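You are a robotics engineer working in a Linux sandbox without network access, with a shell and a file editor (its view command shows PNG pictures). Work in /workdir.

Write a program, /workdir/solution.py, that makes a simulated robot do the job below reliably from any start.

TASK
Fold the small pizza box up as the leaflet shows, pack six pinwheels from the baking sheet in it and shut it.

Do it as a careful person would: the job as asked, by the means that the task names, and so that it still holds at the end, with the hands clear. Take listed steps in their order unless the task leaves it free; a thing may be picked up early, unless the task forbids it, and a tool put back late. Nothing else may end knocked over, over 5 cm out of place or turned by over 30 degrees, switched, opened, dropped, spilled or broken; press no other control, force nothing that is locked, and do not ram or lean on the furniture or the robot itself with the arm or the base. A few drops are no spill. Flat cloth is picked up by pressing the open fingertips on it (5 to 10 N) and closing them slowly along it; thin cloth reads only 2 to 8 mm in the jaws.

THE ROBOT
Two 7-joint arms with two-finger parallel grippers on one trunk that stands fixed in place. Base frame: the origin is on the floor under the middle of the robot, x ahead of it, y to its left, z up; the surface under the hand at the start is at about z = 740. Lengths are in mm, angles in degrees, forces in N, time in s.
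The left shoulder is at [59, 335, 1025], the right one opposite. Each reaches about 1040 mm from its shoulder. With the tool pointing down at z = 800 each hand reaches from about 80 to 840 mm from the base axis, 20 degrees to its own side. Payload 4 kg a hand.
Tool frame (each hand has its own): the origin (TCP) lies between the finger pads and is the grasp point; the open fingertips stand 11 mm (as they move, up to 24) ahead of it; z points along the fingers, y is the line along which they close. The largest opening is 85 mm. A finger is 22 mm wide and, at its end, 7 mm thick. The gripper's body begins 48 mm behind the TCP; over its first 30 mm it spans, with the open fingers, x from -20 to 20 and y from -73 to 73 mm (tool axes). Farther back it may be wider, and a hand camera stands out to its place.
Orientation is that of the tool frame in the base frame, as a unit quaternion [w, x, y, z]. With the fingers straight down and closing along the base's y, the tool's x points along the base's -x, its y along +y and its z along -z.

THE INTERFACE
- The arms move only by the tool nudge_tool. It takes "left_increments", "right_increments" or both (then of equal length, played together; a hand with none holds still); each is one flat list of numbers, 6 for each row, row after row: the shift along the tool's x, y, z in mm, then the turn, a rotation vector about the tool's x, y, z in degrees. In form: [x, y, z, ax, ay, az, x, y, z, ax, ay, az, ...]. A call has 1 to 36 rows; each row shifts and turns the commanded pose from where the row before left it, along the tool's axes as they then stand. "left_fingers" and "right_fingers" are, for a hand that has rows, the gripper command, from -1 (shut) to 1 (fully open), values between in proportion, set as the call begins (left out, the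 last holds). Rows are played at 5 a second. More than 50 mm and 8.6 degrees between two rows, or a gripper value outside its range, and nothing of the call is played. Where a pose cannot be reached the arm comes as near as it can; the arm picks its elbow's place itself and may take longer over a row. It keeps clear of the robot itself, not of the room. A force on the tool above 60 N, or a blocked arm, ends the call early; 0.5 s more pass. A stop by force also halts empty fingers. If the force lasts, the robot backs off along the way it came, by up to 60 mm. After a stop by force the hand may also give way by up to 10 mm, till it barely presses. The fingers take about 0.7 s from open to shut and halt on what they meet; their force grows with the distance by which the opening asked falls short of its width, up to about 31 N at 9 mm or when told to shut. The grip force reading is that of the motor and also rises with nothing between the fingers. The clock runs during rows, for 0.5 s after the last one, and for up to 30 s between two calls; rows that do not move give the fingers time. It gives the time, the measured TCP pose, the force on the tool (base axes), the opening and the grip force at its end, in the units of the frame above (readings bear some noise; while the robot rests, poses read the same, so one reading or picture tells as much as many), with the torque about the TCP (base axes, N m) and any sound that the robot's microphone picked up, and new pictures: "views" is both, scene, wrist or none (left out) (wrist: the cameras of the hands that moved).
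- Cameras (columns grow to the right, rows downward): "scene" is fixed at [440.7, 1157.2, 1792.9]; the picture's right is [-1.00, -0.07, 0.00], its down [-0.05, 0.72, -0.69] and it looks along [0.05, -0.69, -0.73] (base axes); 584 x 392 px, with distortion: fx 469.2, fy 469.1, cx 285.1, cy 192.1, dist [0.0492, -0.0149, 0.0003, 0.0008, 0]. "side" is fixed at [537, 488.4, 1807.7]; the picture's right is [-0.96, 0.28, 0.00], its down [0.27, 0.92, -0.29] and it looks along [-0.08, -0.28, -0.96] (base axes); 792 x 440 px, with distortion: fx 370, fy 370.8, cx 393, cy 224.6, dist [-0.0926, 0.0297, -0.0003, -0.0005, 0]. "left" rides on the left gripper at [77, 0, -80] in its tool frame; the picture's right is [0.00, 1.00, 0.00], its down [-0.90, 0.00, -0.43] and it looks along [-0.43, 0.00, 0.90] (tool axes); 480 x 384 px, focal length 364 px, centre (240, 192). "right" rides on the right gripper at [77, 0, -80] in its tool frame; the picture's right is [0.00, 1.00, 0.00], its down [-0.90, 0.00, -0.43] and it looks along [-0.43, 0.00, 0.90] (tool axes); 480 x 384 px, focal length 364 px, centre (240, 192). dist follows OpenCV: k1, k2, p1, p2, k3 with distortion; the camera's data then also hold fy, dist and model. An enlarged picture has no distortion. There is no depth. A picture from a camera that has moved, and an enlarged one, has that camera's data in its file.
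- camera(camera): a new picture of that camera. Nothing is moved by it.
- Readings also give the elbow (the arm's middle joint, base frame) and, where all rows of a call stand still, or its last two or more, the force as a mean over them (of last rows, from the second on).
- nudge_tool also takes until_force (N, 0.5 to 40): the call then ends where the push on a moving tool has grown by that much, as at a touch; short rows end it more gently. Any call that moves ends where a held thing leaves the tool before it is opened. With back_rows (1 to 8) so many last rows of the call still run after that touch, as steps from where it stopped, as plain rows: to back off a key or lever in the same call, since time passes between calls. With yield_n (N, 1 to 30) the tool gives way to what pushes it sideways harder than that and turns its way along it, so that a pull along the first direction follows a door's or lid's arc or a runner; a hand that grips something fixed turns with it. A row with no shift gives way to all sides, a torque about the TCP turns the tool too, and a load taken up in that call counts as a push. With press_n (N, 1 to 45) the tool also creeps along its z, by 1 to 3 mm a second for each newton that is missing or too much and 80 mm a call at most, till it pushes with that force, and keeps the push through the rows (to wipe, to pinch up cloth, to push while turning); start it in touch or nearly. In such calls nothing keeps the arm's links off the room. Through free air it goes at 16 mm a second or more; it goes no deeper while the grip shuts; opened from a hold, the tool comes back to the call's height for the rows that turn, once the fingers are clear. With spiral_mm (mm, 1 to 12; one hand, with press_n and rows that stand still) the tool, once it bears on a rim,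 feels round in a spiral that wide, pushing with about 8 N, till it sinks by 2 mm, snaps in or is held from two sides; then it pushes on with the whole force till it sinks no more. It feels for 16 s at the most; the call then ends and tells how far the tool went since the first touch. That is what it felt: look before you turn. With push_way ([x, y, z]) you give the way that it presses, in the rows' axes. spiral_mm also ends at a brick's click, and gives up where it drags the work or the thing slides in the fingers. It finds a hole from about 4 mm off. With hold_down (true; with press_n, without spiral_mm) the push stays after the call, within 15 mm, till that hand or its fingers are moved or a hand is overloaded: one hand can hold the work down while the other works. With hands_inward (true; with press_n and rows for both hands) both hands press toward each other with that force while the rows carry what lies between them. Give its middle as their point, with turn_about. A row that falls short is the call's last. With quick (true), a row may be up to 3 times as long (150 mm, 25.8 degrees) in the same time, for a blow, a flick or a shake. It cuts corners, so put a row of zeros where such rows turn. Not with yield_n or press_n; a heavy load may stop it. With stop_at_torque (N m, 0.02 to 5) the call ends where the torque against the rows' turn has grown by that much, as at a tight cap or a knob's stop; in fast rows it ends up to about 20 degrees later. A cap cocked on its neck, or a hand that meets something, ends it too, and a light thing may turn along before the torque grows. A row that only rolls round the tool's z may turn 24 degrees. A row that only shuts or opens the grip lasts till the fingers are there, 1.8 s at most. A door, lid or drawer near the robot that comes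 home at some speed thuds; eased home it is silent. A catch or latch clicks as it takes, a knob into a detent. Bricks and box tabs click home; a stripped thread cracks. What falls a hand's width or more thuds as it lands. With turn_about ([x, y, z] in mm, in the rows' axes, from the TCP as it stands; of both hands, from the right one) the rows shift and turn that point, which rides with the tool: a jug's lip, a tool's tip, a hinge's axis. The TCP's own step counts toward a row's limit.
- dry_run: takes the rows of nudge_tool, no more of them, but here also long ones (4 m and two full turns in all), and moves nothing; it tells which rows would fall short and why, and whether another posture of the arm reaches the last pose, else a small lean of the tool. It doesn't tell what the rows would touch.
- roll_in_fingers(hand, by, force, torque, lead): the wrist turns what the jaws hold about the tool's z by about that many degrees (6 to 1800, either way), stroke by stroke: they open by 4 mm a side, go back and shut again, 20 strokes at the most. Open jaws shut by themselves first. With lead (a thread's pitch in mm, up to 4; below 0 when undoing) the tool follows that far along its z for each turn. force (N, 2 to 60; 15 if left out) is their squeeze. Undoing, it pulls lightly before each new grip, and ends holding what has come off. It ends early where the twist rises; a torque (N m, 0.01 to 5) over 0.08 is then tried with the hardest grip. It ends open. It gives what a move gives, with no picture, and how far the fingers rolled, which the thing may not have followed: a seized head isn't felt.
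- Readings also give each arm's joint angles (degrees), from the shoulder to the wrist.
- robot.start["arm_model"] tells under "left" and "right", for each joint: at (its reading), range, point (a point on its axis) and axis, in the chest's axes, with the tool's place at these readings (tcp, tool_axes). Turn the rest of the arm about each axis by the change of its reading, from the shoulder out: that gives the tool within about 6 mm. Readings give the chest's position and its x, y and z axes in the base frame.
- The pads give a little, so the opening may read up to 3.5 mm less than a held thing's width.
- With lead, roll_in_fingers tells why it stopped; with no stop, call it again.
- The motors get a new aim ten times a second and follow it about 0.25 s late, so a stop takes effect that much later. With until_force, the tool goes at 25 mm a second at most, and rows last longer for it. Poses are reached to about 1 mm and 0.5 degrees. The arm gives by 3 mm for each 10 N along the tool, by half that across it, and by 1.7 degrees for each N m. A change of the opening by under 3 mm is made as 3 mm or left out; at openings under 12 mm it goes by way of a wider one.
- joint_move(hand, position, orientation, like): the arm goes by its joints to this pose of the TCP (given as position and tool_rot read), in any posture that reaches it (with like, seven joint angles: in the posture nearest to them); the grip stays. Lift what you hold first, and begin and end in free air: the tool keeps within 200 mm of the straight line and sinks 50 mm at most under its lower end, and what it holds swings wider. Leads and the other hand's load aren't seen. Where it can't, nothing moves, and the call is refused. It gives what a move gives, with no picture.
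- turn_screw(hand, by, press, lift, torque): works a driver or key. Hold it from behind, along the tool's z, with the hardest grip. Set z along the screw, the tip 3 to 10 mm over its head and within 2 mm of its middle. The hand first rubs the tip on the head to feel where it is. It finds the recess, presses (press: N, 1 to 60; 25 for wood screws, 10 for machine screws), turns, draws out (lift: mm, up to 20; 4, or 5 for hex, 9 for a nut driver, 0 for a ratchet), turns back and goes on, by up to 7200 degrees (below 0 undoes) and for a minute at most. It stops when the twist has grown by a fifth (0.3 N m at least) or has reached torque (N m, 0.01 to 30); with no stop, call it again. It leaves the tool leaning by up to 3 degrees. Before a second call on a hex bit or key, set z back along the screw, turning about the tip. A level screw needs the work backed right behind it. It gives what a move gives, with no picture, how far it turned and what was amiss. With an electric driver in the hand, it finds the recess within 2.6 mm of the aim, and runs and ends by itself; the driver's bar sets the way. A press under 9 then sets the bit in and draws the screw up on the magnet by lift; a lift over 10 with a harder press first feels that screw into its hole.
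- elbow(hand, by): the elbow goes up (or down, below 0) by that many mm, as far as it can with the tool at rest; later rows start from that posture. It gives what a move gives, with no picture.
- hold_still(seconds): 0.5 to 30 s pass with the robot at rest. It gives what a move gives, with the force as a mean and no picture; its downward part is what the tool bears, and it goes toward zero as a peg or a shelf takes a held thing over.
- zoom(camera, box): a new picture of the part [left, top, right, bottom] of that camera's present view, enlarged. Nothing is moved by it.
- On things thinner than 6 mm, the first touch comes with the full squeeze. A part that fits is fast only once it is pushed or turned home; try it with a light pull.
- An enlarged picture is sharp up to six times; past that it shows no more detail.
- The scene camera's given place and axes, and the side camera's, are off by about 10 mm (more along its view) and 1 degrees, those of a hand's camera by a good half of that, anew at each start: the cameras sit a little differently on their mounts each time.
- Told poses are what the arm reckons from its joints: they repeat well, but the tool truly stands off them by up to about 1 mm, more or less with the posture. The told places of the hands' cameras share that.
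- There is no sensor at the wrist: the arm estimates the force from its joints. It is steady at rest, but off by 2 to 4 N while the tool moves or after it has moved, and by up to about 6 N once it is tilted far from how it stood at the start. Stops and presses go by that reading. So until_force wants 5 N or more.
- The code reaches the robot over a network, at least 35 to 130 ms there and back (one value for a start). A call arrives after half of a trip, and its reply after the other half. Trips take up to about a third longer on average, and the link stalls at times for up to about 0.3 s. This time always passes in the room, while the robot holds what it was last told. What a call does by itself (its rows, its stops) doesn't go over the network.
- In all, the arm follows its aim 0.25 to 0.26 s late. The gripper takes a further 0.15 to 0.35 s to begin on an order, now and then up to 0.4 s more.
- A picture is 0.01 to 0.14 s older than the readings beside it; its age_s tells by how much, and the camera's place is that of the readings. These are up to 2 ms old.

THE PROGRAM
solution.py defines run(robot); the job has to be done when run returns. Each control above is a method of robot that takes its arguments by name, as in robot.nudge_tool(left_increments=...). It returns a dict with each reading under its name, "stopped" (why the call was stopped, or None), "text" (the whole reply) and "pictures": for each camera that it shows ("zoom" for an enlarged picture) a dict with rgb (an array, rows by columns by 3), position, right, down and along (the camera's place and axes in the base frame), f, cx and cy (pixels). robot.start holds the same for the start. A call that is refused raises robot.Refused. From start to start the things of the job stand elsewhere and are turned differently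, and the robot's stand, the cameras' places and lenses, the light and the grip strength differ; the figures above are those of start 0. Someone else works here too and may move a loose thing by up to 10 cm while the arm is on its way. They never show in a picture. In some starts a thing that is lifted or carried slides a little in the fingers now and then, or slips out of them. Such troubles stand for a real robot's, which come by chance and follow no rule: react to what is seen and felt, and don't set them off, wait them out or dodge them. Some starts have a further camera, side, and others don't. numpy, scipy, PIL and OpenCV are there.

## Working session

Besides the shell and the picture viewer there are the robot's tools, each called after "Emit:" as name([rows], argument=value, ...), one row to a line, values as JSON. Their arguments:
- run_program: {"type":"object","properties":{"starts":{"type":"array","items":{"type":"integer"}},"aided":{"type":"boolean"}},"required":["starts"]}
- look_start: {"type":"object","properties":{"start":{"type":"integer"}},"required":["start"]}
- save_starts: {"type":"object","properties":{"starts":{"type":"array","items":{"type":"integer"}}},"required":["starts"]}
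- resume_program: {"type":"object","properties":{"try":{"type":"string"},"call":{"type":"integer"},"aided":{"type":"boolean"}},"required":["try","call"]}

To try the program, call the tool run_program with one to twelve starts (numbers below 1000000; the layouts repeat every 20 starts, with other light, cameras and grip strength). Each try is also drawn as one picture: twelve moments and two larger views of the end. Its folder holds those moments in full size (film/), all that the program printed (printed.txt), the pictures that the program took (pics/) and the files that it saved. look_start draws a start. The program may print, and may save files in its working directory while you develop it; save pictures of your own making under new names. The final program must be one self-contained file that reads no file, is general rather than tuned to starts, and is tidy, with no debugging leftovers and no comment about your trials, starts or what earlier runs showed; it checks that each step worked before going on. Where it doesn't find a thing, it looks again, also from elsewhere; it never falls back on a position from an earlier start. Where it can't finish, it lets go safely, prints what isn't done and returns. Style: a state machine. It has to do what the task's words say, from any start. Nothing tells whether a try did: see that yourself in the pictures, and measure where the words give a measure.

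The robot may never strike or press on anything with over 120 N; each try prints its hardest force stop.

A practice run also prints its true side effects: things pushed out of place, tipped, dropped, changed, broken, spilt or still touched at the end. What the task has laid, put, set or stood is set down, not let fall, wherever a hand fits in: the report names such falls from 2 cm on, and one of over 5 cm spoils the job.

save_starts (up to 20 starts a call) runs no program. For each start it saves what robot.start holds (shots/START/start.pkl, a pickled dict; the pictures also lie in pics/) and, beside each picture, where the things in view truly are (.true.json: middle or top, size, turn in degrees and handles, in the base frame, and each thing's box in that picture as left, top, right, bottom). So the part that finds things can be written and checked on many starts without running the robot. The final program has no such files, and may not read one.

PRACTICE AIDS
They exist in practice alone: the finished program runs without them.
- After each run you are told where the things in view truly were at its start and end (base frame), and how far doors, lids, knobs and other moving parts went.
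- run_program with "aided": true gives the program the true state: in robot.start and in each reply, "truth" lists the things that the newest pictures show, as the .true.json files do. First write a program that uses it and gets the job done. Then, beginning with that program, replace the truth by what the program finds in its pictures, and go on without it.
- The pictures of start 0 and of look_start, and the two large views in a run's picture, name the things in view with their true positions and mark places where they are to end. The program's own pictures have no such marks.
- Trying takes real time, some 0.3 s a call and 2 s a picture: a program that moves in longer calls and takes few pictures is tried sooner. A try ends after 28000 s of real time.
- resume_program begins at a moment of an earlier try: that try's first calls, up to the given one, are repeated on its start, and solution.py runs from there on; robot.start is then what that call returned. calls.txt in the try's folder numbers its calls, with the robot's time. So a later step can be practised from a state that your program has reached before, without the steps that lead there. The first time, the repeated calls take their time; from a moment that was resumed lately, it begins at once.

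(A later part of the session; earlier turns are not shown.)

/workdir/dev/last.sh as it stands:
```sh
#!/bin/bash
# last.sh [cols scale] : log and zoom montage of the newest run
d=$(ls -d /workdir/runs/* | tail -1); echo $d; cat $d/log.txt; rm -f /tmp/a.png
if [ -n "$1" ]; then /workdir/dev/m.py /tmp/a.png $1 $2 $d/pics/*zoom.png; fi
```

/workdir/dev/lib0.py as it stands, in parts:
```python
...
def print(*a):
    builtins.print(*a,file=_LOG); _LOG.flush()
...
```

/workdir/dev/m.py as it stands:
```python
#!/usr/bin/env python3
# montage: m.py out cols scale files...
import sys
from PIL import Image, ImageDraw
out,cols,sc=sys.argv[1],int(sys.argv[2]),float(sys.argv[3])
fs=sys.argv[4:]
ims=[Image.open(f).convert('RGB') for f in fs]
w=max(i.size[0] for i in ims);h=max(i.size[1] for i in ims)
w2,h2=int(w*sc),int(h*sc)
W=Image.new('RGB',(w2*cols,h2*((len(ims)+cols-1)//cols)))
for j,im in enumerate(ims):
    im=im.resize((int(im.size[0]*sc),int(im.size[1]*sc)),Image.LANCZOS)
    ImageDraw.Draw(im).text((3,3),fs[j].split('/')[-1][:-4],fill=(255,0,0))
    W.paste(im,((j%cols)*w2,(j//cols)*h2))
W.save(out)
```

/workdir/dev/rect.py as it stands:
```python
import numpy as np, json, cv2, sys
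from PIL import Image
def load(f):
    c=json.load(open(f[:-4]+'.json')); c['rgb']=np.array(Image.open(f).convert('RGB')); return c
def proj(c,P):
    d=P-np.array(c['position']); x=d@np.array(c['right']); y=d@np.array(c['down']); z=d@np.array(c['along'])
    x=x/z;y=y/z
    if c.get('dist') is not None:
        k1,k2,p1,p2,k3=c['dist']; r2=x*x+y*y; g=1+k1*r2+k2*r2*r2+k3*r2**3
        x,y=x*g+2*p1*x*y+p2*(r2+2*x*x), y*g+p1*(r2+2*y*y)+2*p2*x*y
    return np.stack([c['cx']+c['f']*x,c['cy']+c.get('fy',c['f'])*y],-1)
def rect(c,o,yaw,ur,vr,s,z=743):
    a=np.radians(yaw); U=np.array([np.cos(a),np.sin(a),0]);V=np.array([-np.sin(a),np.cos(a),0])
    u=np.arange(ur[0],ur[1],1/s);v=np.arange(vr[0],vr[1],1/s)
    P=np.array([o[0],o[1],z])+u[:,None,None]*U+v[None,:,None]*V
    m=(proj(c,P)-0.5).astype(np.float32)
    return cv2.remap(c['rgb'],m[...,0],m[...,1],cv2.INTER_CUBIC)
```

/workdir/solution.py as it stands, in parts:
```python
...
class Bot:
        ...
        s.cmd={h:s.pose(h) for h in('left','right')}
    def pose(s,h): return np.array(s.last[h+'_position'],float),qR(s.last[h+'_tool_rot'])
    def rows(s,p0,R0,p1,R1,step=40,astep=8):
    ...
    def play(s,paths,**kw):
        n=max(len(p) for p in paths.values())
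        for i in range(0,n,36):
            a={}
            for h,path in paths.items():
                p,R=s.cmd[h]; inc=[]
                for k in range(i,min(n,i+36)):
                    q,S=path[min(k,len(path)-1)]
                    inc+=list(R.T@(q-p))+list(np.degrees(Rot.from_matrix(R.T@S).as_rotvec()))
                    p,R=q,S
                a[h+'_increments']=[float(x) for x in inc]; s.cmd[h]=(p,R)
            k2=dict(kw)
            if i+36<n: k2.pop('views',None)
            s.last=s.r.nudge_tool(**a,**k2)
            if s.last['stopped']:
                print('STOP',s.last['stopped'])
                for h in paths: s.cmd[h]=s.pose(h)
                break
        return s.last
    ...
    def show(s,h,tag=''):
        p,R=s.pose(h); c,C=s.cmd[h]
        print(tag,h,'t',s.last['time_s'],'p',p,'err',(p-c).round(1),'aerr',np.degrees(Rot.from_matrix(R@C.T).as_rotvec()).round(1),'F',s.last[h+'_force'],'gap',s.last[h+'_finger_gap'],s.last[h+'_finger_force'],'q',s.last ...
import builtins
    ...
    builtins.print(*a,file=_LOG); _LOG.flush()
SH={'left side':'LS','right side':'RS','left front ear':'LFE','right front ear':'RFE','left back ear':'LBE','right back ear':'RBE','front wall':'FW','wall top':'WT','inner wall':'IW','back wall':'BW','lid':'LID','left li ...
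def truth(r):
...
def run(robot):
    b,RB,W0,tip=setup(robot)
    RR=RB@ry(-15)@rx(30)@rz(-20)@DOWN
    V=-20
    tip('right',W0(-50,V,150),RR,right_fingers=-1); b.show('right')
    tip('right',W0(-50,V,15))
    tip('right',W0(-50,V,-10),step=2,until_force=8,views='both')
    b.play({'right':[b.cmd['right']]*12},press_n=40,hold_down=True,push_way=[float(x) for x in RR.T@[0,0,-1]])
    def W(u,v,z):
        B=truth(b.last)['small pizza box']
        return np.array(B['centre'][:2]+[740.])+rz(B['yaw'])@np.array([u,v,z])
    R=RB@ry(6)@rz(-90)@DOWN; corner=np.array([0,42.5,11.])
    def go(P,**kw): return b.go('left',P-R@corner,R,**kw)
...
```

Emit:
run_program(starts=[7], aided=true)

```text
start 7: the program ran to its end; ended at 33 s after 18 calls; force stops 0; side effects: pizzabox is still touched; picture: runs/011_start7/film.png
truly, at the start (base frame, mm): small pizza box middle [453.0, 176.0, 741.0], turned 0.0 degrees; pinwheel middle [374.0, -187.0, 755.0], turned 144.0 degrees; small pizza box inside top [453.0, 178.0, 743.0], turned 0.0 degrees; pinwheel middle [408.0, -294.0, 755.0], turned 133.0 degrees; pinwheel middle [480.0, -151.0, 755.0], turned -162.0 degrees; pinwheel middle [444.0, -222.0, 755.0], turned -23.0 degrees; pinwheel middle [338.0, -259.0, 755.0], turned -109.0 degrees; pinwheel middle [410.0, -116.0, 755.0], turned -106.0 degrees; small pizza box right front ear middle [574.0, 48.0, 741.0], turned to -0.0 degrees (shut 90.0, open 0.0); small pizza box right side middle [575.0, 176.0, 741.0], turned to 0.0 degrees (shut 90.0, open 0.0); small pizza box front wall middle [453.0, 50.0, 741.0], turned to -0.0 degrees (shut 90.0, open 0.0); small pizza box wall top middle [452.0, 22.0, 741.0], turned to -0.0 degrees (shut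 90.0, open 0.0); small pizza box inner wall middle [452.0, -5.0, 741.0], turned to 0.0 degrees (shut 90.0, open 0.0); pizza box leaflet middle [775.0, 113.0, 873.0], turned -94.0 degrees; baking sheet middle [409.0, -205.0, 744.0], turned 153.0 degrees; box of yellow cornmeal middle [835.0, -330.0, 825.0], turned -100.0 degrees
truly, at the end (base frame, mm): small pizza box middle [455.0, 179.0, 741.0], turned 0.0 degrees; pinwheel middle [374.0, -187.0, 755.0], turned 144.0 degrees; small pizza box inside top [455.0, 181.0, 743.0], turned 0.0 degrees; pinwheel middle [408.0, -294.0, 755.0], turned 133.0 degrees; pinwheel middle [480.0, -151.0, 755.0], turned -162.0 degrees; pinwheel middle [444.0, -222.0, 755.0], turned -23.0 degrees; pinwheel middle [338.0, -259.0, 755.0], turned -109.0 degrees; pinwheel middle [410.0, -116.0, 755.0], turned -106.0 degrees; small pizza box left side middle [334.0, 180.0, 742.0], turned to 0.0 degrees (shut 90.0, open 0.0); small pizza box right side middle [576.0, 178.0, 742.0], turned to 0.0 degrees (shut 90.0, open 0.0); small pizza box front wall middle [454.0, 53.0, 742.0], turned to 0.0 degrees (shut 90.0, open 0.0); small pizza box left front ear middle [333.0, 52.0, 742.0], turned to 0.0 degrees (shut 90.0, open 0.0); small pizza box right front ear middle [575.0, 51.0, 742.0], turned to 0.0 degrees (shut 90.0, open 0.0); small pizza box wall top middle [454.0, 25.0, 742.0], turned to -0.0 degrees (shut 90.0, open 0.0); small pizza box inner wall middle [454.0, -3.0, 742.0], turned to -0.0 degrees (shut 90.0, open 0.0); small pizza box back wall middle [456.0, 305.0, 741.0], turned to 0.0 degrees (shut 90.0, open 0.0)
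truly, parts that move: small pizza box right front ear turns from 90 (shut) to 0 (open) degrees: -0 at the start, -0 to -0 on the way, 0 at the end; small pizza box right side turns from 90 (shut) to 0 (open) degrees: 0 at the start, 0 to 0 on the way, 0 at the end; small pizza box front wall turns from 90 (shut) to 0 (open) degrees: -0 at the start, -0 to -0 on the way, 0 at the end; small pizza box wall top turns from 90 (shut) to 0 (open) degrees: -0 at the start, -0 to -0 on the way, -0 at the end; small pizza box inner wall turns from 90 (shut) to 0 (open) degrees: 0 at the start, 0 to 0 on the way, -0 at the end; small pizza box left side turns from 90 (shut) to 0 (open) degrees: 0 at the start, 0 to 0 on the way, 0 at the end; small pizza box left front ear turns from 90 (shut) to 0 (open) degrees: -0 at the start, -0 to -0 on the way, 0 at the end; small pizza box back wall turns from 90 (shut) to 0 (open) degrees: -0 at the start, -0 to -0 on the way, 0 at the end
```

```bash
/workdir/dev/last.sh 2 0.8| grep -v 'changed by as'
```

```text
/workdir/runs/011_start7
 right t 4.0 p [398.  143.1 910.4] err [ 0.4 -0.9  0.3] aerr [-0.1  0.1  0.1] F [-2.0, -0.4, 0.4] gap 0.0 27.9 q [22.9, 34.5, -39.3, 106.7, 47.9, 17.3, 70.7]
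 left t 15.2 p [555.  141.1 912. ] err [ -9.9 -16.9  36.6] aerr [ 1.1 -1.6 25. ] F [-0.3, 0.7, 0.4] gap 85.3 0.1 q [-8.2, 84.3, -116.4, 74.6, 86.5, 117.3, 175.4]
ztouch -5.0
  pushed l p [543.9 137.3 786.5] e [ -5.  -20.7  36.6] F [0.9, 1.2, 0.0] g 85.3 | box [454.0, 178.0, 741.0] 0.0 t0 
  up3 l p [542.9 137.  790.1] e [ -5.6 -21.   37.2] F [0.9, 0.8, -2.4] g 85.3 | box [455.0, 179.0, 741.0] 0.0 t0 
  up5 l p [542.6 136.7 791.7] e [ -5.5 -21.3  36.8] F [-0.1, 1.1, -1.5] g 85.3 | box [455.0, 179.0, 741.0] 0.0 t0 
  up7 l p [542.5 136.9 794. ] e [ -5.2 -21.1  37.1] F [-1.0, 0.1, -2.5] g 85.3 | box [455.0, 179.0, 741.0] 0.0 t0 
  up10 l p [541.6 136.2 796.8] e [ -5.3 -21.8  36.9] F [-0.6, 0.1, -3.3] g 85.3 | box [455.0, 179.0, 741.0] 0.0 t0 
  up13 l p [540.2 135.6 800. ] e [ -5.7 -22.4  37.1] F [-1.0, 0.2, -2.6] g 85.3 | box [455.0, 179.0, 741.0] 0.0 t0 
  up17 l p [539.1 135.2 803.5] e [ -5.1 -22.8  36.6] F [-0.7, -0.8, -1.5] g 85.3 | box [455.0, 179.0, 741.0] 0.0 t0 
  up21 l p [537.3 134.4 806.7] e [ -4.9 -23.6  35.8] F [0.4, -0.6, -2.1] g 85.3 | box [455.0, 179.0, 741.0] 0.0 t0 
  up25 l p [534.7 133.5 810.9] e [ -5.  -24.5  36. ] F [0.2, -0.5, -1.7] g 85.3 | box [455.0, 179.0, 741.0] 0.0 t0 
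  up30 l p [531.3 131.1 815.4] e [ -4.6 -26.9  35.5] F [0.1, 0.4, -3.1] g 85.3 | box [455.0, 179.0, 741.0] 0.0 t0 
 r p [398.5 145.9 764. ] e [ 1.1  1.9 -1.5] F [-6.1, -7.4, 38.4] g 0.0 | box [455.0, 179.0, 741.0] 0.0 t0 
```

View /tmp/a.png

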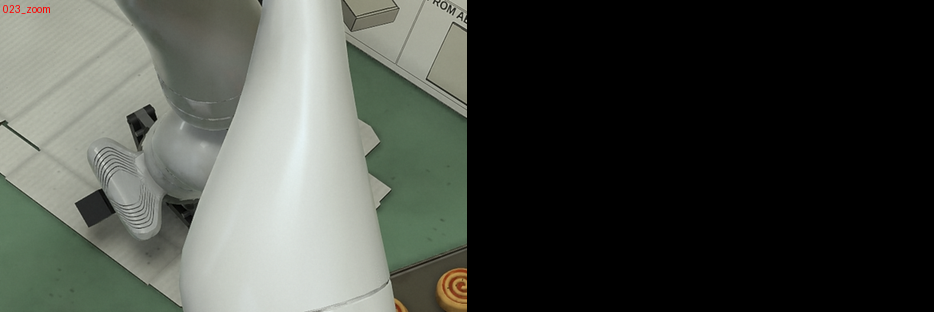

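```bash
cd /workdir; cat > dev/kin.py <<'E'
import numpy as np, pickle
from scipy.spatial.transform import Rotation as Rot
from scipy.optimize import least_squares
def rz(a): return Rot.from_euler('z',a,degrees=True).as_matrix()
def ry(a): return Rot.from_euler('y',a,degrees=True).as_matrix()
def rx(a): return Rot.from_euler('x',a,degrees=True).as_matrix()
DOWN=np.diag([-1.,1,-1])
S=pickle.load(open('/workdir/shots/7/start.pkl','rb'))
class Arm:
    def __init__(s,h):
        m=S['arm_model'][h]; s.h=h
        s.at=np.array(m['at']); s.rng=np.array(m['range']); s.pt=np.array(m['point'])+[0,0,1025]; s.ax=np.array(m['axis'])
        s.tcp=np.array(m['tcp'])+[0,0,1025]; s.R0=np.array(m['tool_axes']).T
        s.ax/=np.linalg.norm(s.ax,axis=1)[:,None]
        s.K=[np.array([[0,-a[2],a[1]],[a[2],0,-a[0]],[-a[1],a[0],0]]) for a in s.ax]
    def fk(s,q):
        R=np.eye(3);t=np.zeros(3);P=[];A=[]
        for i in range(7):
            P.append(R@s.pt[i]+t);A.append(R@s.ax[i])
            a=np.radians(q[i]-s.at[i]); K=s.K[i]; E=np.eye(3)+np.sin(a)*K+(1-np.cos(a))*K@K
            t=t+R@(s.pt[i]-E@s.pt[i]); R=R@E
        return R@s.tcp+t,R@s.R0,np.array(P),np.array(A)
    def ik(s,p,R,q0=None,free7=True,iters=60,elbow=1.0):
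        q=np.array(s.at if q0 is None else q0,float)
        lo,hi=s.rng[:,0]+3,s.rng[:,1]-3
        for it in range(iters):
            x,X,P,A=s.fk(q)
            e=np.r_[p-x,200*Rot.from_matrix(R@X.T).as_rotvec()]
            J=np.vstack([np.cross(A,x-P).T,200*A.T])
            n=np.linalg.norm(e)
            Ji=J.T@np.linalg.inv(J@J.T+100*np.eye(6))
            dq=Ji@(e*min(1,80/max(n,1e-9)))
            g=np.zeros(7); g[:3]=np.cross(A[:3],P[3]-P[:3])@np.array([0,.25 if s.h=='left' else -.25,1])/420*.3*elbow
            g[5]-=np.sign(q[5])*max(0,abs(q[5])-100)/60
            if it<iters-12: dq+=(np.eye(7)-Ji@J)@g
            q=q+np.degrees(dq); q7=q[6]; q=np.clip(q,lo,hi)
            if free7: q[6]=q7
        x,X,P,A=s.fk(q)
        err=np.linalg.norm(np.r_[p-x,200*Rot.from_matrix(R@X.T).as_rotvec()])
        q[6]=(q[6]+180)%360-180
        return q,err,P
ARM={h:Arm(h) for h in('left','right')}
if __name__=='__main__':
    np.set_printoptions(suppress=True,precision=0,linewidth=150)
    print(ARM['left'].fk([-8.2, 84.3, -116.4, 74.6, 86.5, 117.3, 175.4])[0],'555 141 912')
    print(ARM['right'].fk([22.9, 34.5, -39.3, 106.7, 47.9, 17.3, 70.7])[0],'398 143 910')
    for h,pts in (('left',[(300,200),(300,50),(450,200),(600,200),(650,50),(450,450),(450,-50),(350,550)]),('right',[(300,200),(300,0),(450,200),(600,100),(450,-50),(450,-300)])):
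        for x,y in pts:
            q,e,P=ARM[h].ik(np.array([x,y,764.]),DOWN); print(h,x,y,q,round(e,1),P[3])
E
python3 dev/kin.py; python3 - <<'E'
import json,glob,numpy as np,sys
sys.path.insert(0,'/workdir/dev')
from rect import *
# table edge and leaflet / sheet relative to the blank
for i in range(20):
    T={}
    for f in glob.glob(f'/workdir/shots/{i}/pics/*.true.json'):
        for t in json.load(open(f))['things']: T[t['name']]=t
    b=T['small pizza box']; l=T.get('pizza box leaflet'); s=T.get('baking sheet')
    c=load(f'/workdir/shots/{i}/pics/000_scene.png')
    A=rect(c,(0,0),0,(0,1100),(-700,900),.25,740)
    Image.fromarray(A[::-1,::-1]).save(f'/tmp/top{i:02d}.png')
    print(i,b['centre'][:2],b['yaw'],'L',l and (l['centre'][:2],l['yaw']+90),'S',s and (s['centre'][:2],s['yaw']))
E
dev/m.py /tmp/a.png 5 0.9 /tmp/top??.png
```

```text
[556. 141. 912.] 555 141 912
[398. 143. 910.] 398 143 910
left 300 200 [ 17.  33. -14. 138.  39.  12. 112.] 0.0 [ 278.  268. 1380.]
left 300 50 [ 38.  38. -16. 121.  24.  24. 107.] 0.0 [ 266.  178. 1359.]
left 450 200 [  5.  41. -20. 113.  26.  30. 138.] 0.0 [ 335.  313. 1343.]
left 600 200 [  4.  53. -17.  82.  18.  48. 153.] 0.0 [ 393.  312. 1282.]
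left 650 50 [ 20.  64. -14.  54.  14.  63. 148.] 0.0 [ 416.  207. 1213.]
left 450 450 [-31.  41. -20. 113.  27.  30. 172.] 0.0 [ 292.  477. 1344.]
left 450 -50 [ 36.  51. -14.  85.  15.  46. 125.] 0.0 [ 326.  141. 1291.]
left 350 550 [ -51.   38.  -19.  122.   28.   25. -170.] 0.0 [ 218.  533. 1358.]
right 300 200 [ 59.  55. -12.  75.  12.  51. 106.] 0.0 [ 239.  -38. 1270.]
right 300 0 [ 40.  41. -20. 113.  27.  30. 101.] 0.0 [ 274. -158. 1344.]
right 450 200 [ 49.  64. -13.  53.  13.  64. 120.] 0.0 [ 314.  -49. 1209.]
right 600 100 [ 34.  70. -16.  39.  16.  72. 136.] 0.0 [ 391. -114. 1170.]
right 450 -50 [ 23.  47. -20.  99.  24.  39. 124.] 0.0 [ 343. -219. 1316.]
right 450 -300 [-14.  41. -27. 116.  36.  30. 142.] 0.0 [ 326. -404. 1343.]
0 [429.0, 259.0] 9.0 L None S None
1 [393.0, 225.0] -10.0 L ([698.0, 222.0], -4.0) S ([442.0, -163.0], 164.0)
2 [546.0, 216.0] 30.0 L None S None
3 [400.0, 273.0] 16.0 L ([766.0, 277.0], 19.0) S ([428.0, -110.0], 17.0)
4 [378.0, 111.0] -3.0 L None S ([456.0, -261.0], -42.0)
5 [393.0, 239.0] 10.0 L None S ([579.0, -170.0], 133.0)
6 [376.0, 48.0] 1.0 L None S ([454.0, -343.0], -140.0)
7 [453.0, 176.0] 0.0 L ([775.0, 113.0], -4.0) S ([409.0, -205.0], 153.0)
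8 [402.0, 193.0] -13.0 L ([751.0, 184.0], -13.0) S ([468.0, -203.0], -116.0)
9 [456.0, 140.0] -16.0 L None S ([455.0, -301.0], -66.0)
10 [487.0, 183.0] 28.0 L ([799.0, 135.0], 3.0) S ([418.0, -205.0], 24.0)
11 [442.0, 171.0] 20.0 L ([731.0, 160.0], -5.0) S None
12 [331.0, 171.0] 4.0 L ([745.0, 107.0], 12.0) S ([433.0, -275.0], 158.0)
13 [397.0, 183.0] -15.0 L ([768.0, 178.0], 5.0) S ([435.0, -172.0], 56.0)
14 [420.0, 247.0] 2.0 L ([726.0, 262.0], -11.0) S ([497.0, -163.0], -101.0)
15 [395.0, 308.0] -28.0 L None S ([510.0, -131.0], 114.0)
16 [397.0, 259.0] 13.0 L None S ([508.0, -119.0], -150.0)
17 [401.0, 255.0] 2.0 L ([712.0, 305.0], -11.0) S None
18 [377.0, 213.0] -7.0 L ([735.0, 269.0], 5.0) S ([505.0, -180.0], -113.0)
19 [440.0, 217.0] -1.0 L ([739.0, 168.0], 3.0) S None
```

View /tmp/a.png

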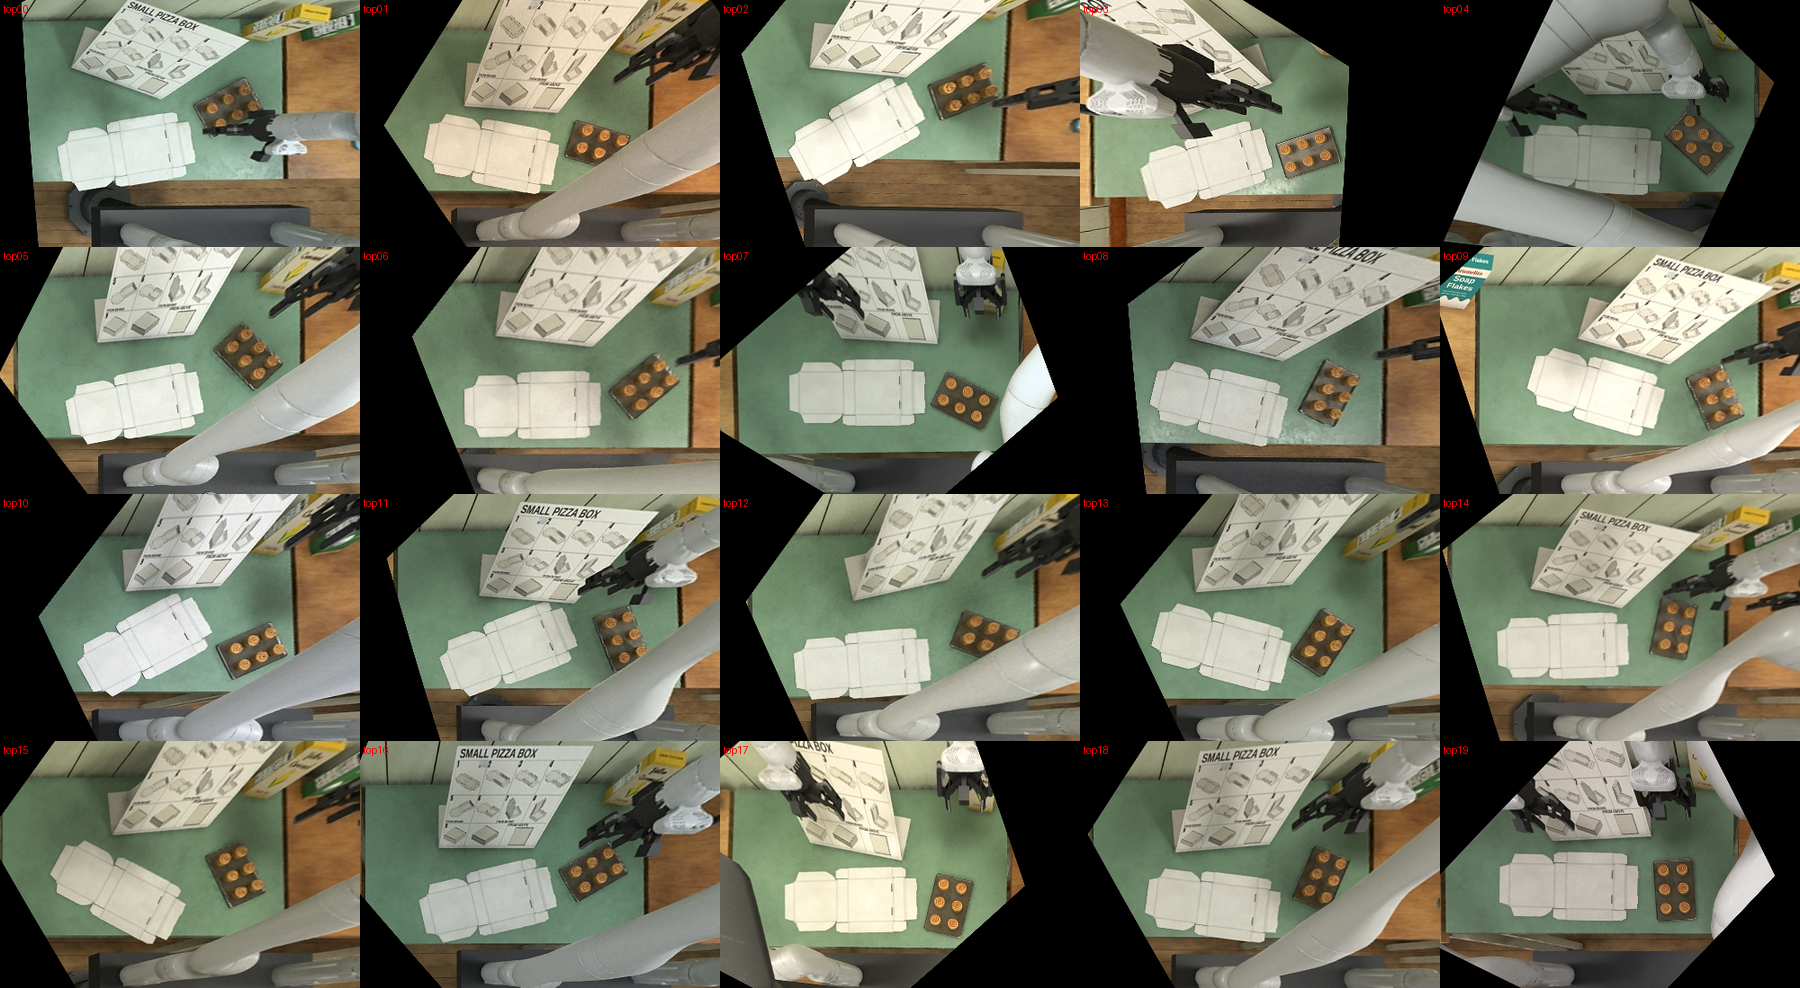

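```bash
cd /workdir; cat > dev/lib1.py <<'E'
import numpy as np, math, json, builtins
from scipy.spatial.transform import Rotation as Rot
A=lambda *x: np.array(x,float)
def qR(q): return Rot.from_quat([q[1],q[2],q[3],q[0]]).as_matrix()
def rz(a): return Rot.from_euler('z',a,degrees=True).as_matrix()
DOWN=np.diag([-1.,1,-1])
TIP=A(0,0,24)
def att(a): return Rot.from_rotvec([-a[1],a[0],0],degrees=True).as_matrix()@rz(a[2])@DOWN
def unatt(R,near):
    up=-R[:,2]; s=math.hypot(up[0],up[1]); k=math.degrees(math.atan2(s,up[2]))/max(s,1e-9)
    a=A(up[0]*k,up[1]*k,0); M=Rot.from_rotvec([-a[1],a[0],0],degrees=True).as_matrix().T@R@DOWN
    r=math.degrees(math.atan2(M[1,0],M[0,0])); a[2]=near+(r-near+180)%360-180; return a
_LOG=open('log.txt','w')
def print(*a):
    builtins.print(*a,file=_LOG); _LOG.flush()
SH={'left side':'LS','right side':'RS','left front ear':'LFE','right front ear':'RFE','left back ear':'LBE','right back ear':'RBE','front wall':'FW','wall top':'WT','inner wall':'IW','back wall':'BW','lid':'LID','left lid wing':'LW','right lid wing':'RW','lid flap':'FL'}
L,R_='left','right'
class Bot:
    def __init__(s,robot):
        s.r=robot; s.last=robot.start; s.cmd={}; s.seen={}
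        for h in(L,R_):
            q7=s.last[h+'_joint angles'][6]
            s.sync(h,(145-q7)*(1 if h==L else -1))
        s.T(); s.frame()
    def T(s):
        t=s.last.get('truth') or []
        if isinstance(t,dict): t=t['things']
        s.seen={x['name'].replace('small pizza box ',''):x for x in t}; return s.seen
    def frame(s):
        B=s.T().get('small pizza box')
        if B:
            s.o=A(*B['centre'][:2],740); s.yaw=B['yaw']
    def W(s,p): return s.o+rz(s.yaw)@A(*p)
    def B(s,p): return rz(-s.yaw)@(p-s.o)
    def Wa(s,a): return A(*(rz(s.yaw)@A(a[0],a[1],0))[:2],a[2]+s.yaw)
    def sync(s,h,near=None):
        s.cmd[h]=(A(*s.last[h+'_position']),unatt(qR(s.last[h+'_tool_rot']),s.cmd[h][1][2] if near is None else near))
    def at(s,h,pt=TIP): return s.B(s.cmd[h][0]+att(s.cmd[h][1])@pt)
    def path(s,h,ways,pt=TIP,step=40,astep=8):
        p,a=s.cmd[h]; x=p+att(a)@pt; out=[]
        for w in ways:
            x1=s.W(w[:3]); a1=s.Wa(w[3:]) if len(w)>3 else a
            ang=np.linalg.norm(a1-a)*1.03
            n=max(1,math.ceil(max((np.linalg.norm(x1-x)+math.radians(ang)*np.linalg.norm(pt)*.5)/step,ang/astep)))
            for k in range(1,n+1):
                ak=a+(a1-a)*k/n; out.append((x+(x1-x)*k/n-att(ak)@pt,ak))
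            x,a=x1,a1
        return out
    def play(s,paths,**kw):
        n=max(len(p) for p in paths.values())
        for i in range(0,n,36):
            arg={}
            for h,path in paths.items():
                p,a=s.cmd[h]; R=att(a); inc=[]
                for k in range(i,min(n,i+36)):
                    q,a=path[min(k,len(path)-1)]; S=att(a)
                    inc+=list(R.T@(q-p))+list(Rot.from_matrix(R.T@S).as_rotvec(degrees=True))
                    p,R=q,S
                arg[h+'_increments']=[float(x) for x in inc]; s.cmd[h]=(p,a)
            k2=dict(kw)
            if i+36<n: k2.pop('views',None)
            s.last=s.r.nudge_tool(**arg,**k2)
            if s.last['stopped']:
                if 'as much as was asked' not in s.last['stopped']: print('STOP',s.last['stopped'][:200])
                for h in paths: s.sync(h)
                break
        for h in paths:
            e=np.linalg.norm(s.cmd[h][0]-s.last[h+'_position'])
            if e>9: print('SHORT',h,round(e,1),s.last[h+'_joint angles'],[l for l in s.last['text'].split('\n') if ':' not in l[:22]])
        return s.last
    def go(s,h,*ways,pt=TIP,step=40,astep=8,f=None,**kw):
        if f is not None: kw[h+'_fingers']=f
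        return s.play({h:s.path(h,ways,pt,step,astep)},**kw)
    def grip(s,h,f,n=4): return s.play({h:[s.cmd[h]]*n},**{h+'_fingers':f})
    def touch(s,h,pt=TIP,depth=15,force=6):
        x=s.at(h,pt); s.go(h,x-A(0,0,depth),pt=pt,step=1.5,until_force=force); return s.at(h,pt)[2]
    def hold(s,h,force):
        s.touch(h,depth=25)
        s.play({h:[s.cmd[h]]*10},press_n=force,hold_down=True,push_way=[float(x) for x in att(s.cmd[h][1]).T@A(0,0,-1)])
    def free(s,h,up=30):
        s.go(h,s.at(h)+A(0,0,up)); s.sync(h)
    def tr(s):
        T=s.T(); t=''
        b=T.get('small pizza box')
        if b: t+='box %d,%d,%d y%d t%d '%(*b['centre'],b['yaw'],b['tilt'])
        for n,k in SH.items():
            x=T.get(n)
            if x and abs(x['now'])>0.4: t+='%s=%g '%(k,x['now'])
        return t
    def ang(s,n): return s.T()[n]['now']
    def sh(s,h,tag=''):
        e=rz(-s.yaw)@(A(*s.last[h+'_position'])-s.cmd[h][0]); F=rz(-s.yaw)@A(*s.last[h+'_force'])
        print(tag,h[0],'e %.1f %.1f %.1f'%tuple(e),'F %.1f %.1f %.1f'%tuple(F),'g',s.last[h+'_finger_gap'],'|',s.tr())
    def snap(s,c=(0,0,30),size=260,cam='scene'):
        p=s.r.start['pictures'].get(cam) or s.cams[cam]
        d=s.W(c)-p['position']; z=d@p['along']; x=p['cx']+p['f']*(d@p['right'])/z; y=p['cy']+p['f']*(d@p['down'])/z; w=p['f']*size/z
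        H,W_=p['rgb'].shape[:2]
        s.last2=s.r.zoom(camera=cam,box=[int(max(0,x-w)),int(max(0,y-w*.66)),int(min(W_,x+w)),int(min(H,y+w*.66))])
E
cat dev/lib1.py > solution.py; cat >> solution.py <<'E'
def run(robot):
    b=Bot(robot); V=-20
    b.go(R_,(-50,V,150,-15,-30,-20),(-50,V,15),f=-1); b.hold(R_,40)
    pt=A(0,42.5,11)
    b.go(L,(152,V+60,220,6,0,270),(152,V,100),(152,V,8),pt=pt,views='both'); b.frame()
    z=b.touch(L,pt); print('z',z)
    c=A(136,V,z-.5); b.go(L,c,pt=pt,step=2); b.sh(L,'pushed')
    for dz in (3,5,7,10,13,17,21,25,30):
        b.go(L,c+A(-(50-math.sqrt(2500-dz*dz)+dz*.1),0,dz),pt=pt,step=2); b.sh(L,'up%d'%dz)
    b.snap(cam='side'); b.sh(R_)
    if b.ang('right side')<15: return
    for u in [110,96,88,80,72]:
        b.go(L,(u,V,30),pt=pt,step=4); b.sh(L,'push %d'%u)
        b.go(L,(135,V,30),pt=pt,step=10); print('   back',b.tr())
    b.last=robot.hold_still(seconds=10); print('10 s',b.tr())
    b.last=robot.hold_still(seconds=30); print('30 s',b.tr())
    b.snap()
E
```

```text
(no output)
```

Emit:
run_program(starts=[7], aided=true)

```text
start 7: the program ran to its end; ended at 98 s after 30 calls; force stops 0; side effects: pizzabox is still touched; picture: runs/012_start7/film.png
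truly, at the start (base frame, mm): small pizza box middle [453.0, 176.0, 741.0], turned 0.0 degrees; pinwheel middle [374.0, -187.0, 755.0], turned 144.0 degrees; small pizza box inside top [453.0, 178.0, 743.0], turned 0.0 degrees; pinwheel middle [408.0, -294.0, 755.0], turned 133.0 degrees; pinwheel middle [480.0, -151.0, 755.0], turned -162.0 degrees; pinwheel middle [444.0, -222.0, 755.0], turned -23.0 degrees; pinwheel middle [338.0, -259.0, 755.0], turned -109.0 degrees; pinwheel middle [410.0, -116.0, 755.0], turned -106.0 degrees; small pizza box right front ear middle [574.0, 48.0, 741.0], turned to -0.0 degrees (shut 90.0, open 0.0); small pizza box right side middle [575.0, 176.0, 741.0], turned to 0.0 degrees (shut 90.0, open 0.0); small pizza box front wall middle [453.0, 50.0, 741.0], turned to -0.0 degrees (shut 90.0, open 0.0); small pizza box wall top middle [452.0, 22.0, 741.0], turned to -0.0 degrees (shut 90.0, open 0.0); small pizza box inner wall middle [452.0, -5.0, 741.0], turned to 0.0 degrees (shut 90.0, open 0.0); pizza box leaflet middle [775.0, 113.0, 873.0], turned -94.0 degrees; baking sheet middle [409.0, -205.0, 744.0], turned 153.0 degrees; box of yellow cornmeal middle [835.0, -330.0, 825.0], turned -100.0 degrees
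truly, at the end (base frame, mm): small pizza box middle [454.0, 180.0, 741.0], turned 0.0 degrees; pinwheel middle [374.0, -187.0, 755.0], turned 144.0 degrees; small pizza box inside top [454.0, 182.0, 743.0], turned 0.0 degrees; pinwheel middle [408.0, -294.0, 755.0], turned 133.0 degrees; pinwheel middle [480.0, -151.0, 755.0], turned -162.0 degrees; pinwheel middle [444.0, -222.0, 755.0], turned -23.0 degrees; pinwheel middle [338.0, -259.0, 755.0], turned -109.0 degrees; pinwheel middle [410.0, -116.0, 755.0], turned -106.0 degrees; small pizza box right side middle [561.0, 179.0, 764.0], turned to 64.3 degrees (shut 90.0, open 0.0); small pizza box left side middle [333.0, 181.0, 741.0], turned to 0.0 degrees (shut 90.0, open 0.0); small pizza box right front ear middle [561.0, 52.0, 764.0], turned to 0.0 degrees (shut 90.0, open 0.0); small pizza box front wall middle [454.0, 54.0, 742.0], turned to 0.0 degrees (shut 90.0, open 0.0); small pizza box left front ear middle [333.0, 53.0, 742.0], turned to 0.0 degrees (shut 90.0, open 0.0); small pizza box wall top middle [453.0, 26.0, 742.0], turned to -0.0 degrees (shut 90.0, open 0.0); small pizza box right back ear middle [562.0, 305.0, 764.0], turned to 0.0 degrees (shut 90.0, open 0.0); small pizza box inner wall middle [453.0, -2.0, 742.0], turned to -0.0 degrees (shut 90.0, open 0.0)
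truly, parts that move: small pizza box right front ear turns from 90 (shut) to 0 (open) degrees: -0 at the start, -0 to -0 on the way, 0 at the end; small pizza box right side turns from 90 (shut) to 0 (open) degrees: 0 at the start, 0 to 128.1 on the way, 64.3 at the end; small pizza box front wall turns from 90 (shut) to 0 (open) degrees: -0 at the start, -0 to -0 on the way, 0 at the end; small pizza box wall top turns from 90 (shut) to 0 (open) degrees: -0 at the start, -0 to -0 on the way, -0 at the end; small pizza box inner wall turns from 90 (shut) to 0 (open) degrees: 0 at the start, 0 to 0 on the way, -0 at the end; small pizza box left side turns from 90 (shut) to 0 (open) degrees: 0 at the start, 0 to 0 on the way, 0 at the end; small pizza box left front ear turns from 90 (shut) to 0 (open) degrees: -0 at the start, -0 to -0 on the way, 0 at the end; small pizza box back wall turns from 90 (shut) to 0 (open) degrees: -0 at the start, -0 to -0 on the way, 0 at the end
```

```bash
/workdir/dev/last.sh 2 0.7
```

```text
/workdir/runs/012_start7
z -0.046759837999388765
pushed l e 7.8 0.6 2.8 F 16.0 0.2 -2.4 g 85.7 | box 454,178,741 y0 t0 RS=2.9 
up3 l e 7.8 0.9 2.2 F 15.6 -0.7 -4.0 g 85.7 | box 453,178,741 y0 t0 RS=5.7 
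up5 l e 7.9 1.2 2.0 F 16.0 -0.6 -3.4 g 85.7 | box 453,178,741 y0 t0 RS=7.9 
up7 l e 8.0 1.3 1.5 F 16.2 -0.6 -2.8 g 85.7 | box 453,178,741 y0 t0 RS=9.8 
up10 l e 8.2 1.5 1.4 F 16.9 -0.4 -4.1 g 85.7 | box 453,178,741 y0 t0 RS=13 
up13 l e 8.1 1.4 1.5 F 16.8 -0.3 -3.1 g 85.7 | box 453,178,741 y0 t0 RS=17.3 
up17 l e 8.1 1.5 2.4 F 16.2 0.5 -2.1 g 85.7 | box 453,178,741 y0 t0 RS=23.2 
up21 l e 7.5 1.6 3.1 F 14.8 -0.2 0.2 g 85.7 | box 453,178,741 y0 t0 RS=29.5 
up25 l e 6.6 1.8 4.1 F 12.9 0.5 0.0 g 85.7 | box 453,178,741 y0 t0 RS=36.6 
up30 l e 6.7 1.7 3.6 F 12.6 0.8 2.1 g 85.7 | box 453,178,741 y0 t0 RS=43.3 
 r e -0.2 1.3 -1.7 F -9.2 -9.2 39.8 g 0.0 | box 453,178,741 y0 t0 RS=43.3 
SHORT left 14.4 [34.8, 46.8, 26.6, 90.2, -25.6, 52.6, -88.5] ['right_still pressing with: 40', "left joints allow a turn about the tool's z of: [330.0, -100.0]"]
push 110 l e 11.0 1.7 9.2 F 15.1 1.3 9.8 g 85.7 | box 453,179,741 y0 t0 RS=56.4 
   back box 453,179,741 y0 t0 RS=35.5 
SHORT left 19.0 [36.0, 44.7, 26.8, 93.8, -25.5, 50.2, -88.6] ['right_still pressing with: 40', "left joints allow a turn about the tool's z of: [330.0, -100.0]"]
push 96 l e 12.1 1.6 14.6 F 12.1 1.8 21.6 g 85.7 | box 453,179,741 y0 t0 RS=72.2 
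   back box 453,179,741 y0 t0 RS=36.6 
push 88 l e -0.1 0.2 1.9 F 3.1 0.1 3.5 g 86.3 | box 453,179,741 y0 t0 RS=109.4 
   back box 453,179,741 y0 t0 RS=53 
push 80 l e 2.0 1.0 -1.2 F 7.2 0.2 -2.7 g 85.7 | box 453,179,741 y0 t0 RS=116.9 
   back box 453,179,741 y0 t0 RS=57.9 
push 72 l e 2.0 0.9 -0.4 F 6.5 0.4 0.2 g 85.7 | box 453,179,741 y0 t0 RS=128.1 
   back box 453,179,741 y0 t0 RS=64.3 
10 s box 454,179,741 y0 t0 RS=64.3 
30 s box 454,180,741 y0 t0 RS=64.3 
```

View /tmp/a.png

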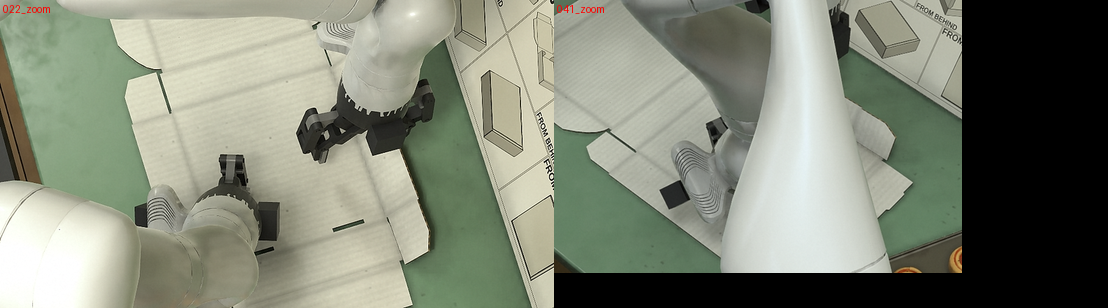

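```bash
cd /workdir; tail -4 runs/012_start7/calls.txt; python3 - <<'E'
s=open('dev/lib1.py').read()
s=s.replace("p=s.r.start['pictures'].get(cam) or s.cams[cam]","p=s.cams.get(cam) or s.cams.setdefault(cam,s.r.camera(camera=cam)['pictures'][cam])")
s=s.replace("s.seen={}\n","s.seen={}; s.cams={k:v for k,v in robot.start['pictures'].items() if k in('scene','side')}\n",1)
s=s.replace("if e>9: print('SHORT',h,round(e,1),s.last[h+'_joint angles'],[l for l in s.last['text'].split('\\n') if ':' not in l[:22]])","if e>10: print('SHORT',h,round(e,1),s.last[h+'_joint angles'],s.last[h+'_force'],[l for l in s.last['text'].split('\\n') if ':' not in l[:26] and 'allow' not in l])")
open('dev/lib1.py','w').write(s)
E
cat dev/lib1.py > solution.py; cat >> solution.py <<'E'
def arc(a,r=38):
    t=math.radians(a)
    if a<90: return A(96.5+49.6*math.cos(t)+1.5*math.sin(t),0,1.5+49.6*math.sin(t)-(49.6-r))
    return A(96.5+r*math.cos(t)+1.5*math.sin(t),0,1.5+r*math.sin(t)-1.5*math.cos(t))
def run(robot):
    b=Bot(robot); V=A(0,-20,0); pt=A(-11,0,24)
    b.go(L,(150,-20,90),f=-1); b.go(L,(150,-20,90,6,0,180),(135,-20,30),pt=pt)
    for a,dw in ((140,0),(140,10),(140,30),(155,0),(170,0),(178,0),(178,20)):
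        b.go(L,*[arc(x)+V for x in list(range(60,a,8))+[a]],pt=pt,step=8); b.sh(L,'fold %d'%a)
        if dw: b.last=robot.hold_still(seconds=dw)
        b.go(L,*[arc(x)+V for x in range(a,50,-12)],pt=pt,step=12); print('  dwell',dw,b.tr())
    b.snap(cam='side')
E
```

```text
27 57.0 s nudge_tool
28 67.7 s hold_still
29 98.3 s hold_still
30 98.4 s zoom
```

Emit:
resume_program(try="runs/012_start7", call=28, aided=true)

```text
start 7: the program ran to its end; ended at 176 s after 21 calls; force stops 0; side effects: pizzabox is still touched; picture: runs/013_start7/film.png
truly, at the start (base frame, mm): small pizza box middle [453.0, 176.0, 741.0], turned 0.0 degrees; pinwheel middle [374.0, -187.0, 755.0], turned 144.0 degrees; small pizza box inside top [453.0, 178.0, 743.0], turned 0.0 degrees; pinwheel middle [408.0, -294.0, 755.0], turned 133.0 degrees; pinwheel middle [480.0, -151.0, 755.0], turned -162.0 degrees; pinwheel middle [444.0, -222.0, 755.0], turned -23.0 degrees; pinwheel middle [338.0, -259.0, 755.0], turned -109.0 degrees; pinwheel middle [410.0, -116.0, 755.0], turned -106.0 degrees; small pizza box right front ear middle [574.0, 48.0, 741.0], turned to -0.0 degrees (shut 90.0, open 0.0); small pizza box right side middle [575.0, 176.0, 741.0], turned to 0.0 degrees (shut 90.0, open 0.0); small pizza box front wall middle [453.0, 50.0, 741.0], turned to -0.0 degrees (shut 90.0, open 0.0); small pizza box wall top middle [452.0, 22.0, 741.0], turned to -0.0 degrees (shut 90.0, open 0.0); small pizza box inner wall middle [452.0, -5.0, 741.0], turned to 0.0 degrees (shut 90.0, open 0.0); pizza box leaflet middle [775.0, 113.0, 873.0], turned -94.0 degrees; baking sheet middle [409.0, -205.0, 744.0], turned 153.0 degrees; box of yellow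 cornmeal middle [835.0, -330.0, 825.0], turned -100.0 degrees
truly, at the end (base frame, mm): small pizza box middle [455.0, 181.0, 741.0], turned -1.0 degrees; pinwheel middle [374.0, -187.0, 755.0], turned 144.0 degrees; small pizza box inside top [455.0, 183.0, 743.0], turned -1.0 degrees; pinwheel middle [408.0, -294.0, 755.0], turned 133.0 degrees; pinwheel middle [480.0, -151.0, 755.0], turned -162.0 degrees; pinwheel middle [444.0, -222.0, 755.0], turned -23.0 degrees; pinwheel middle [338.0, -259.0, 755.0], turned -109.0 degrees; pinwheel middle [410.0, -116.0, 755.0], turned -106.0 degrees; small pizza box right side middle [549.0, 180.0, 766.0], turned to 96.2 degrees (shut 90.0, open 0.0); small pizza box left side middle [334.0, 182.0, 741.0], turned to 0.0 degrees (shut 90.0, open 0.0); small pizza box right front ear middle [568.0, 60.0, 768.0], turned to -44.5 degrees (shut 90.0, open 0.0); small pizza box front wall middle [454.0, 55.0, 742.0], turned to 0.0 degrees (shut 90.0, open 0.0); small pizza box left front ear middle [333.0, 55.0, 742.0], turned to 0.0 degrees (shut 90.0, open 0.0); small pizza box wall top middle [453.0, 27.0, 742.0], turned to -0.0 degrees (shut 90.0, open 0.0); small pizza box right back ear middle [570.0, 297.0, 768.0], turned to -44.5 degrees (shut 90.0, open 0.0); small pizza box inner wall middle [453.0, -1.0, 742.0], turned to -0.0 degrees (shut 90.0, open 0.0)
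truly, parts that move: small pizza box right front ear turns from 90 (shut) to 0 (open) degrees: -0 at the start, -77.7 to -0 on the way, -44.5 at the end; small pizza box right side turns from 90 (shut) to 0 (open) degrees: 0 at the start, 0 to 160.5 on the way, 96.2 at the end; small pizza box front wall turns from 90 (shut) to 0 (open) degrees: -0 at the start, -0 to -0 on the way, 0 at the end; small pizza box wall top turns from 90 (shut) to 0 (open) degrees: -0 at the start, -0 to -0 on the way, -0 at the end; small pizza box inner wall turns from 90 (shut) to 0 (open) degrees: 0 at the start, 0 to 0 on the way, -0 at the end; small pizza box left side turns from 90 (shut) to 0 (open) degrees: 0 at the start, 0 to 0 on the way, 0 at the end; small pizza box left front ear turns from 90 (shut) to 0 (open) degrees: -0 at the start, -0 to -0 on the way, 0 at the end; small pizza box back wall turns from 90 (shut) to 0 (open) degrees: -0 at the start, -0 to -0 on the way, 0 at the end
```

```bash
/workdir/dev/last.sh
```

```text
/workdir/runs/013_start7
fold 140 l e 2.6 0.8 2.7 F 4.8 0.7 4.1 g 0.0 | box 454,180,741 y0 t0 RS=134.1 
  dwell 0 box 454,180,741 y0 t0 RS=69.6 
fold 140 l e 2.4 0.7 2.2 F 4.0 0.2 5.2 g 0.0 | box 454,180,741 y0 t0 RS=134.4 
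  dwell 10 box 454,180,741 y0 t0 RS=80 RFE=-1.3 RBE=-1.3 
fold 140 l e 2.1 0.4 1.9 F 6.4 0.8 4.8 g 0.0 | box 454,180,741 y0 t0 RS=135.5 RFE=-2 RBE=-2 
  dwell 30 box 454,180,741 y0 t0 RS=80.8 RFE=-1.2 RBE=-1.2 
fold 155 l e 5.1 0.7 7.8 F 7.6 2.9 12.5 g 0.0 | box 454,180,741 y0 t0 RS=140.7 RFE=-10.8 RBE=-10.7 
  dwell 0 box 454,181,741 y0 t0 RS=82.1 RFE=-2.6 RBE=-2.6 
SHORT left 15.3 [21.2, 46.5, 4.7, 88.0, -7.0, 50.9, -13.2] [2.5, 3.5, 23.4] []
fold 170 l e 6.0 0.4 14.1 F 2.5 3.5 23.4 g 0.0 | box 455,181,741 y0 t0 RS=146.2 RFE=-24.1 RBE=-24.1 
  dwell 0 box 455,181,741 y0 t0 RS=84.4 RFE=-13.3 RBE=-13.3 
SHORT left 16.9 [21.0, 46.8, 4.4, 88.2, -6.9, 50.5, -13.2] [2.5, 3.7, 27.8] []
fold 178 l e 5.0 0.4 16.2 F 2.5 3.7 27.8 g 0.0 | box 455,181,741 y-1 t0 RS=151.9 RFE=-43.5 RBE=-43.5 
  dwell 0 box 455,181,741 y-1 t0 RS=87.9 RFE=-34.1 RBE=-34.2 
SHORT left 11.1 [21.8, 47.3, 5.7, 88.5, -8.0, 50.2, -12.4] [-0.2, 3.9, 21.2] []
fold 178 l e 3.0 0.8 10.7 F -0.2 3.9 21.2 g 0.0 | box 455,181,741 y-1 t0 RS=160.3 RFE=-75.7 RBE=-75.6 
  dwell 20 box 455,181,741 y-1 t0 RS=96.2 RFE=-44.5 RBE=-44.5 
```

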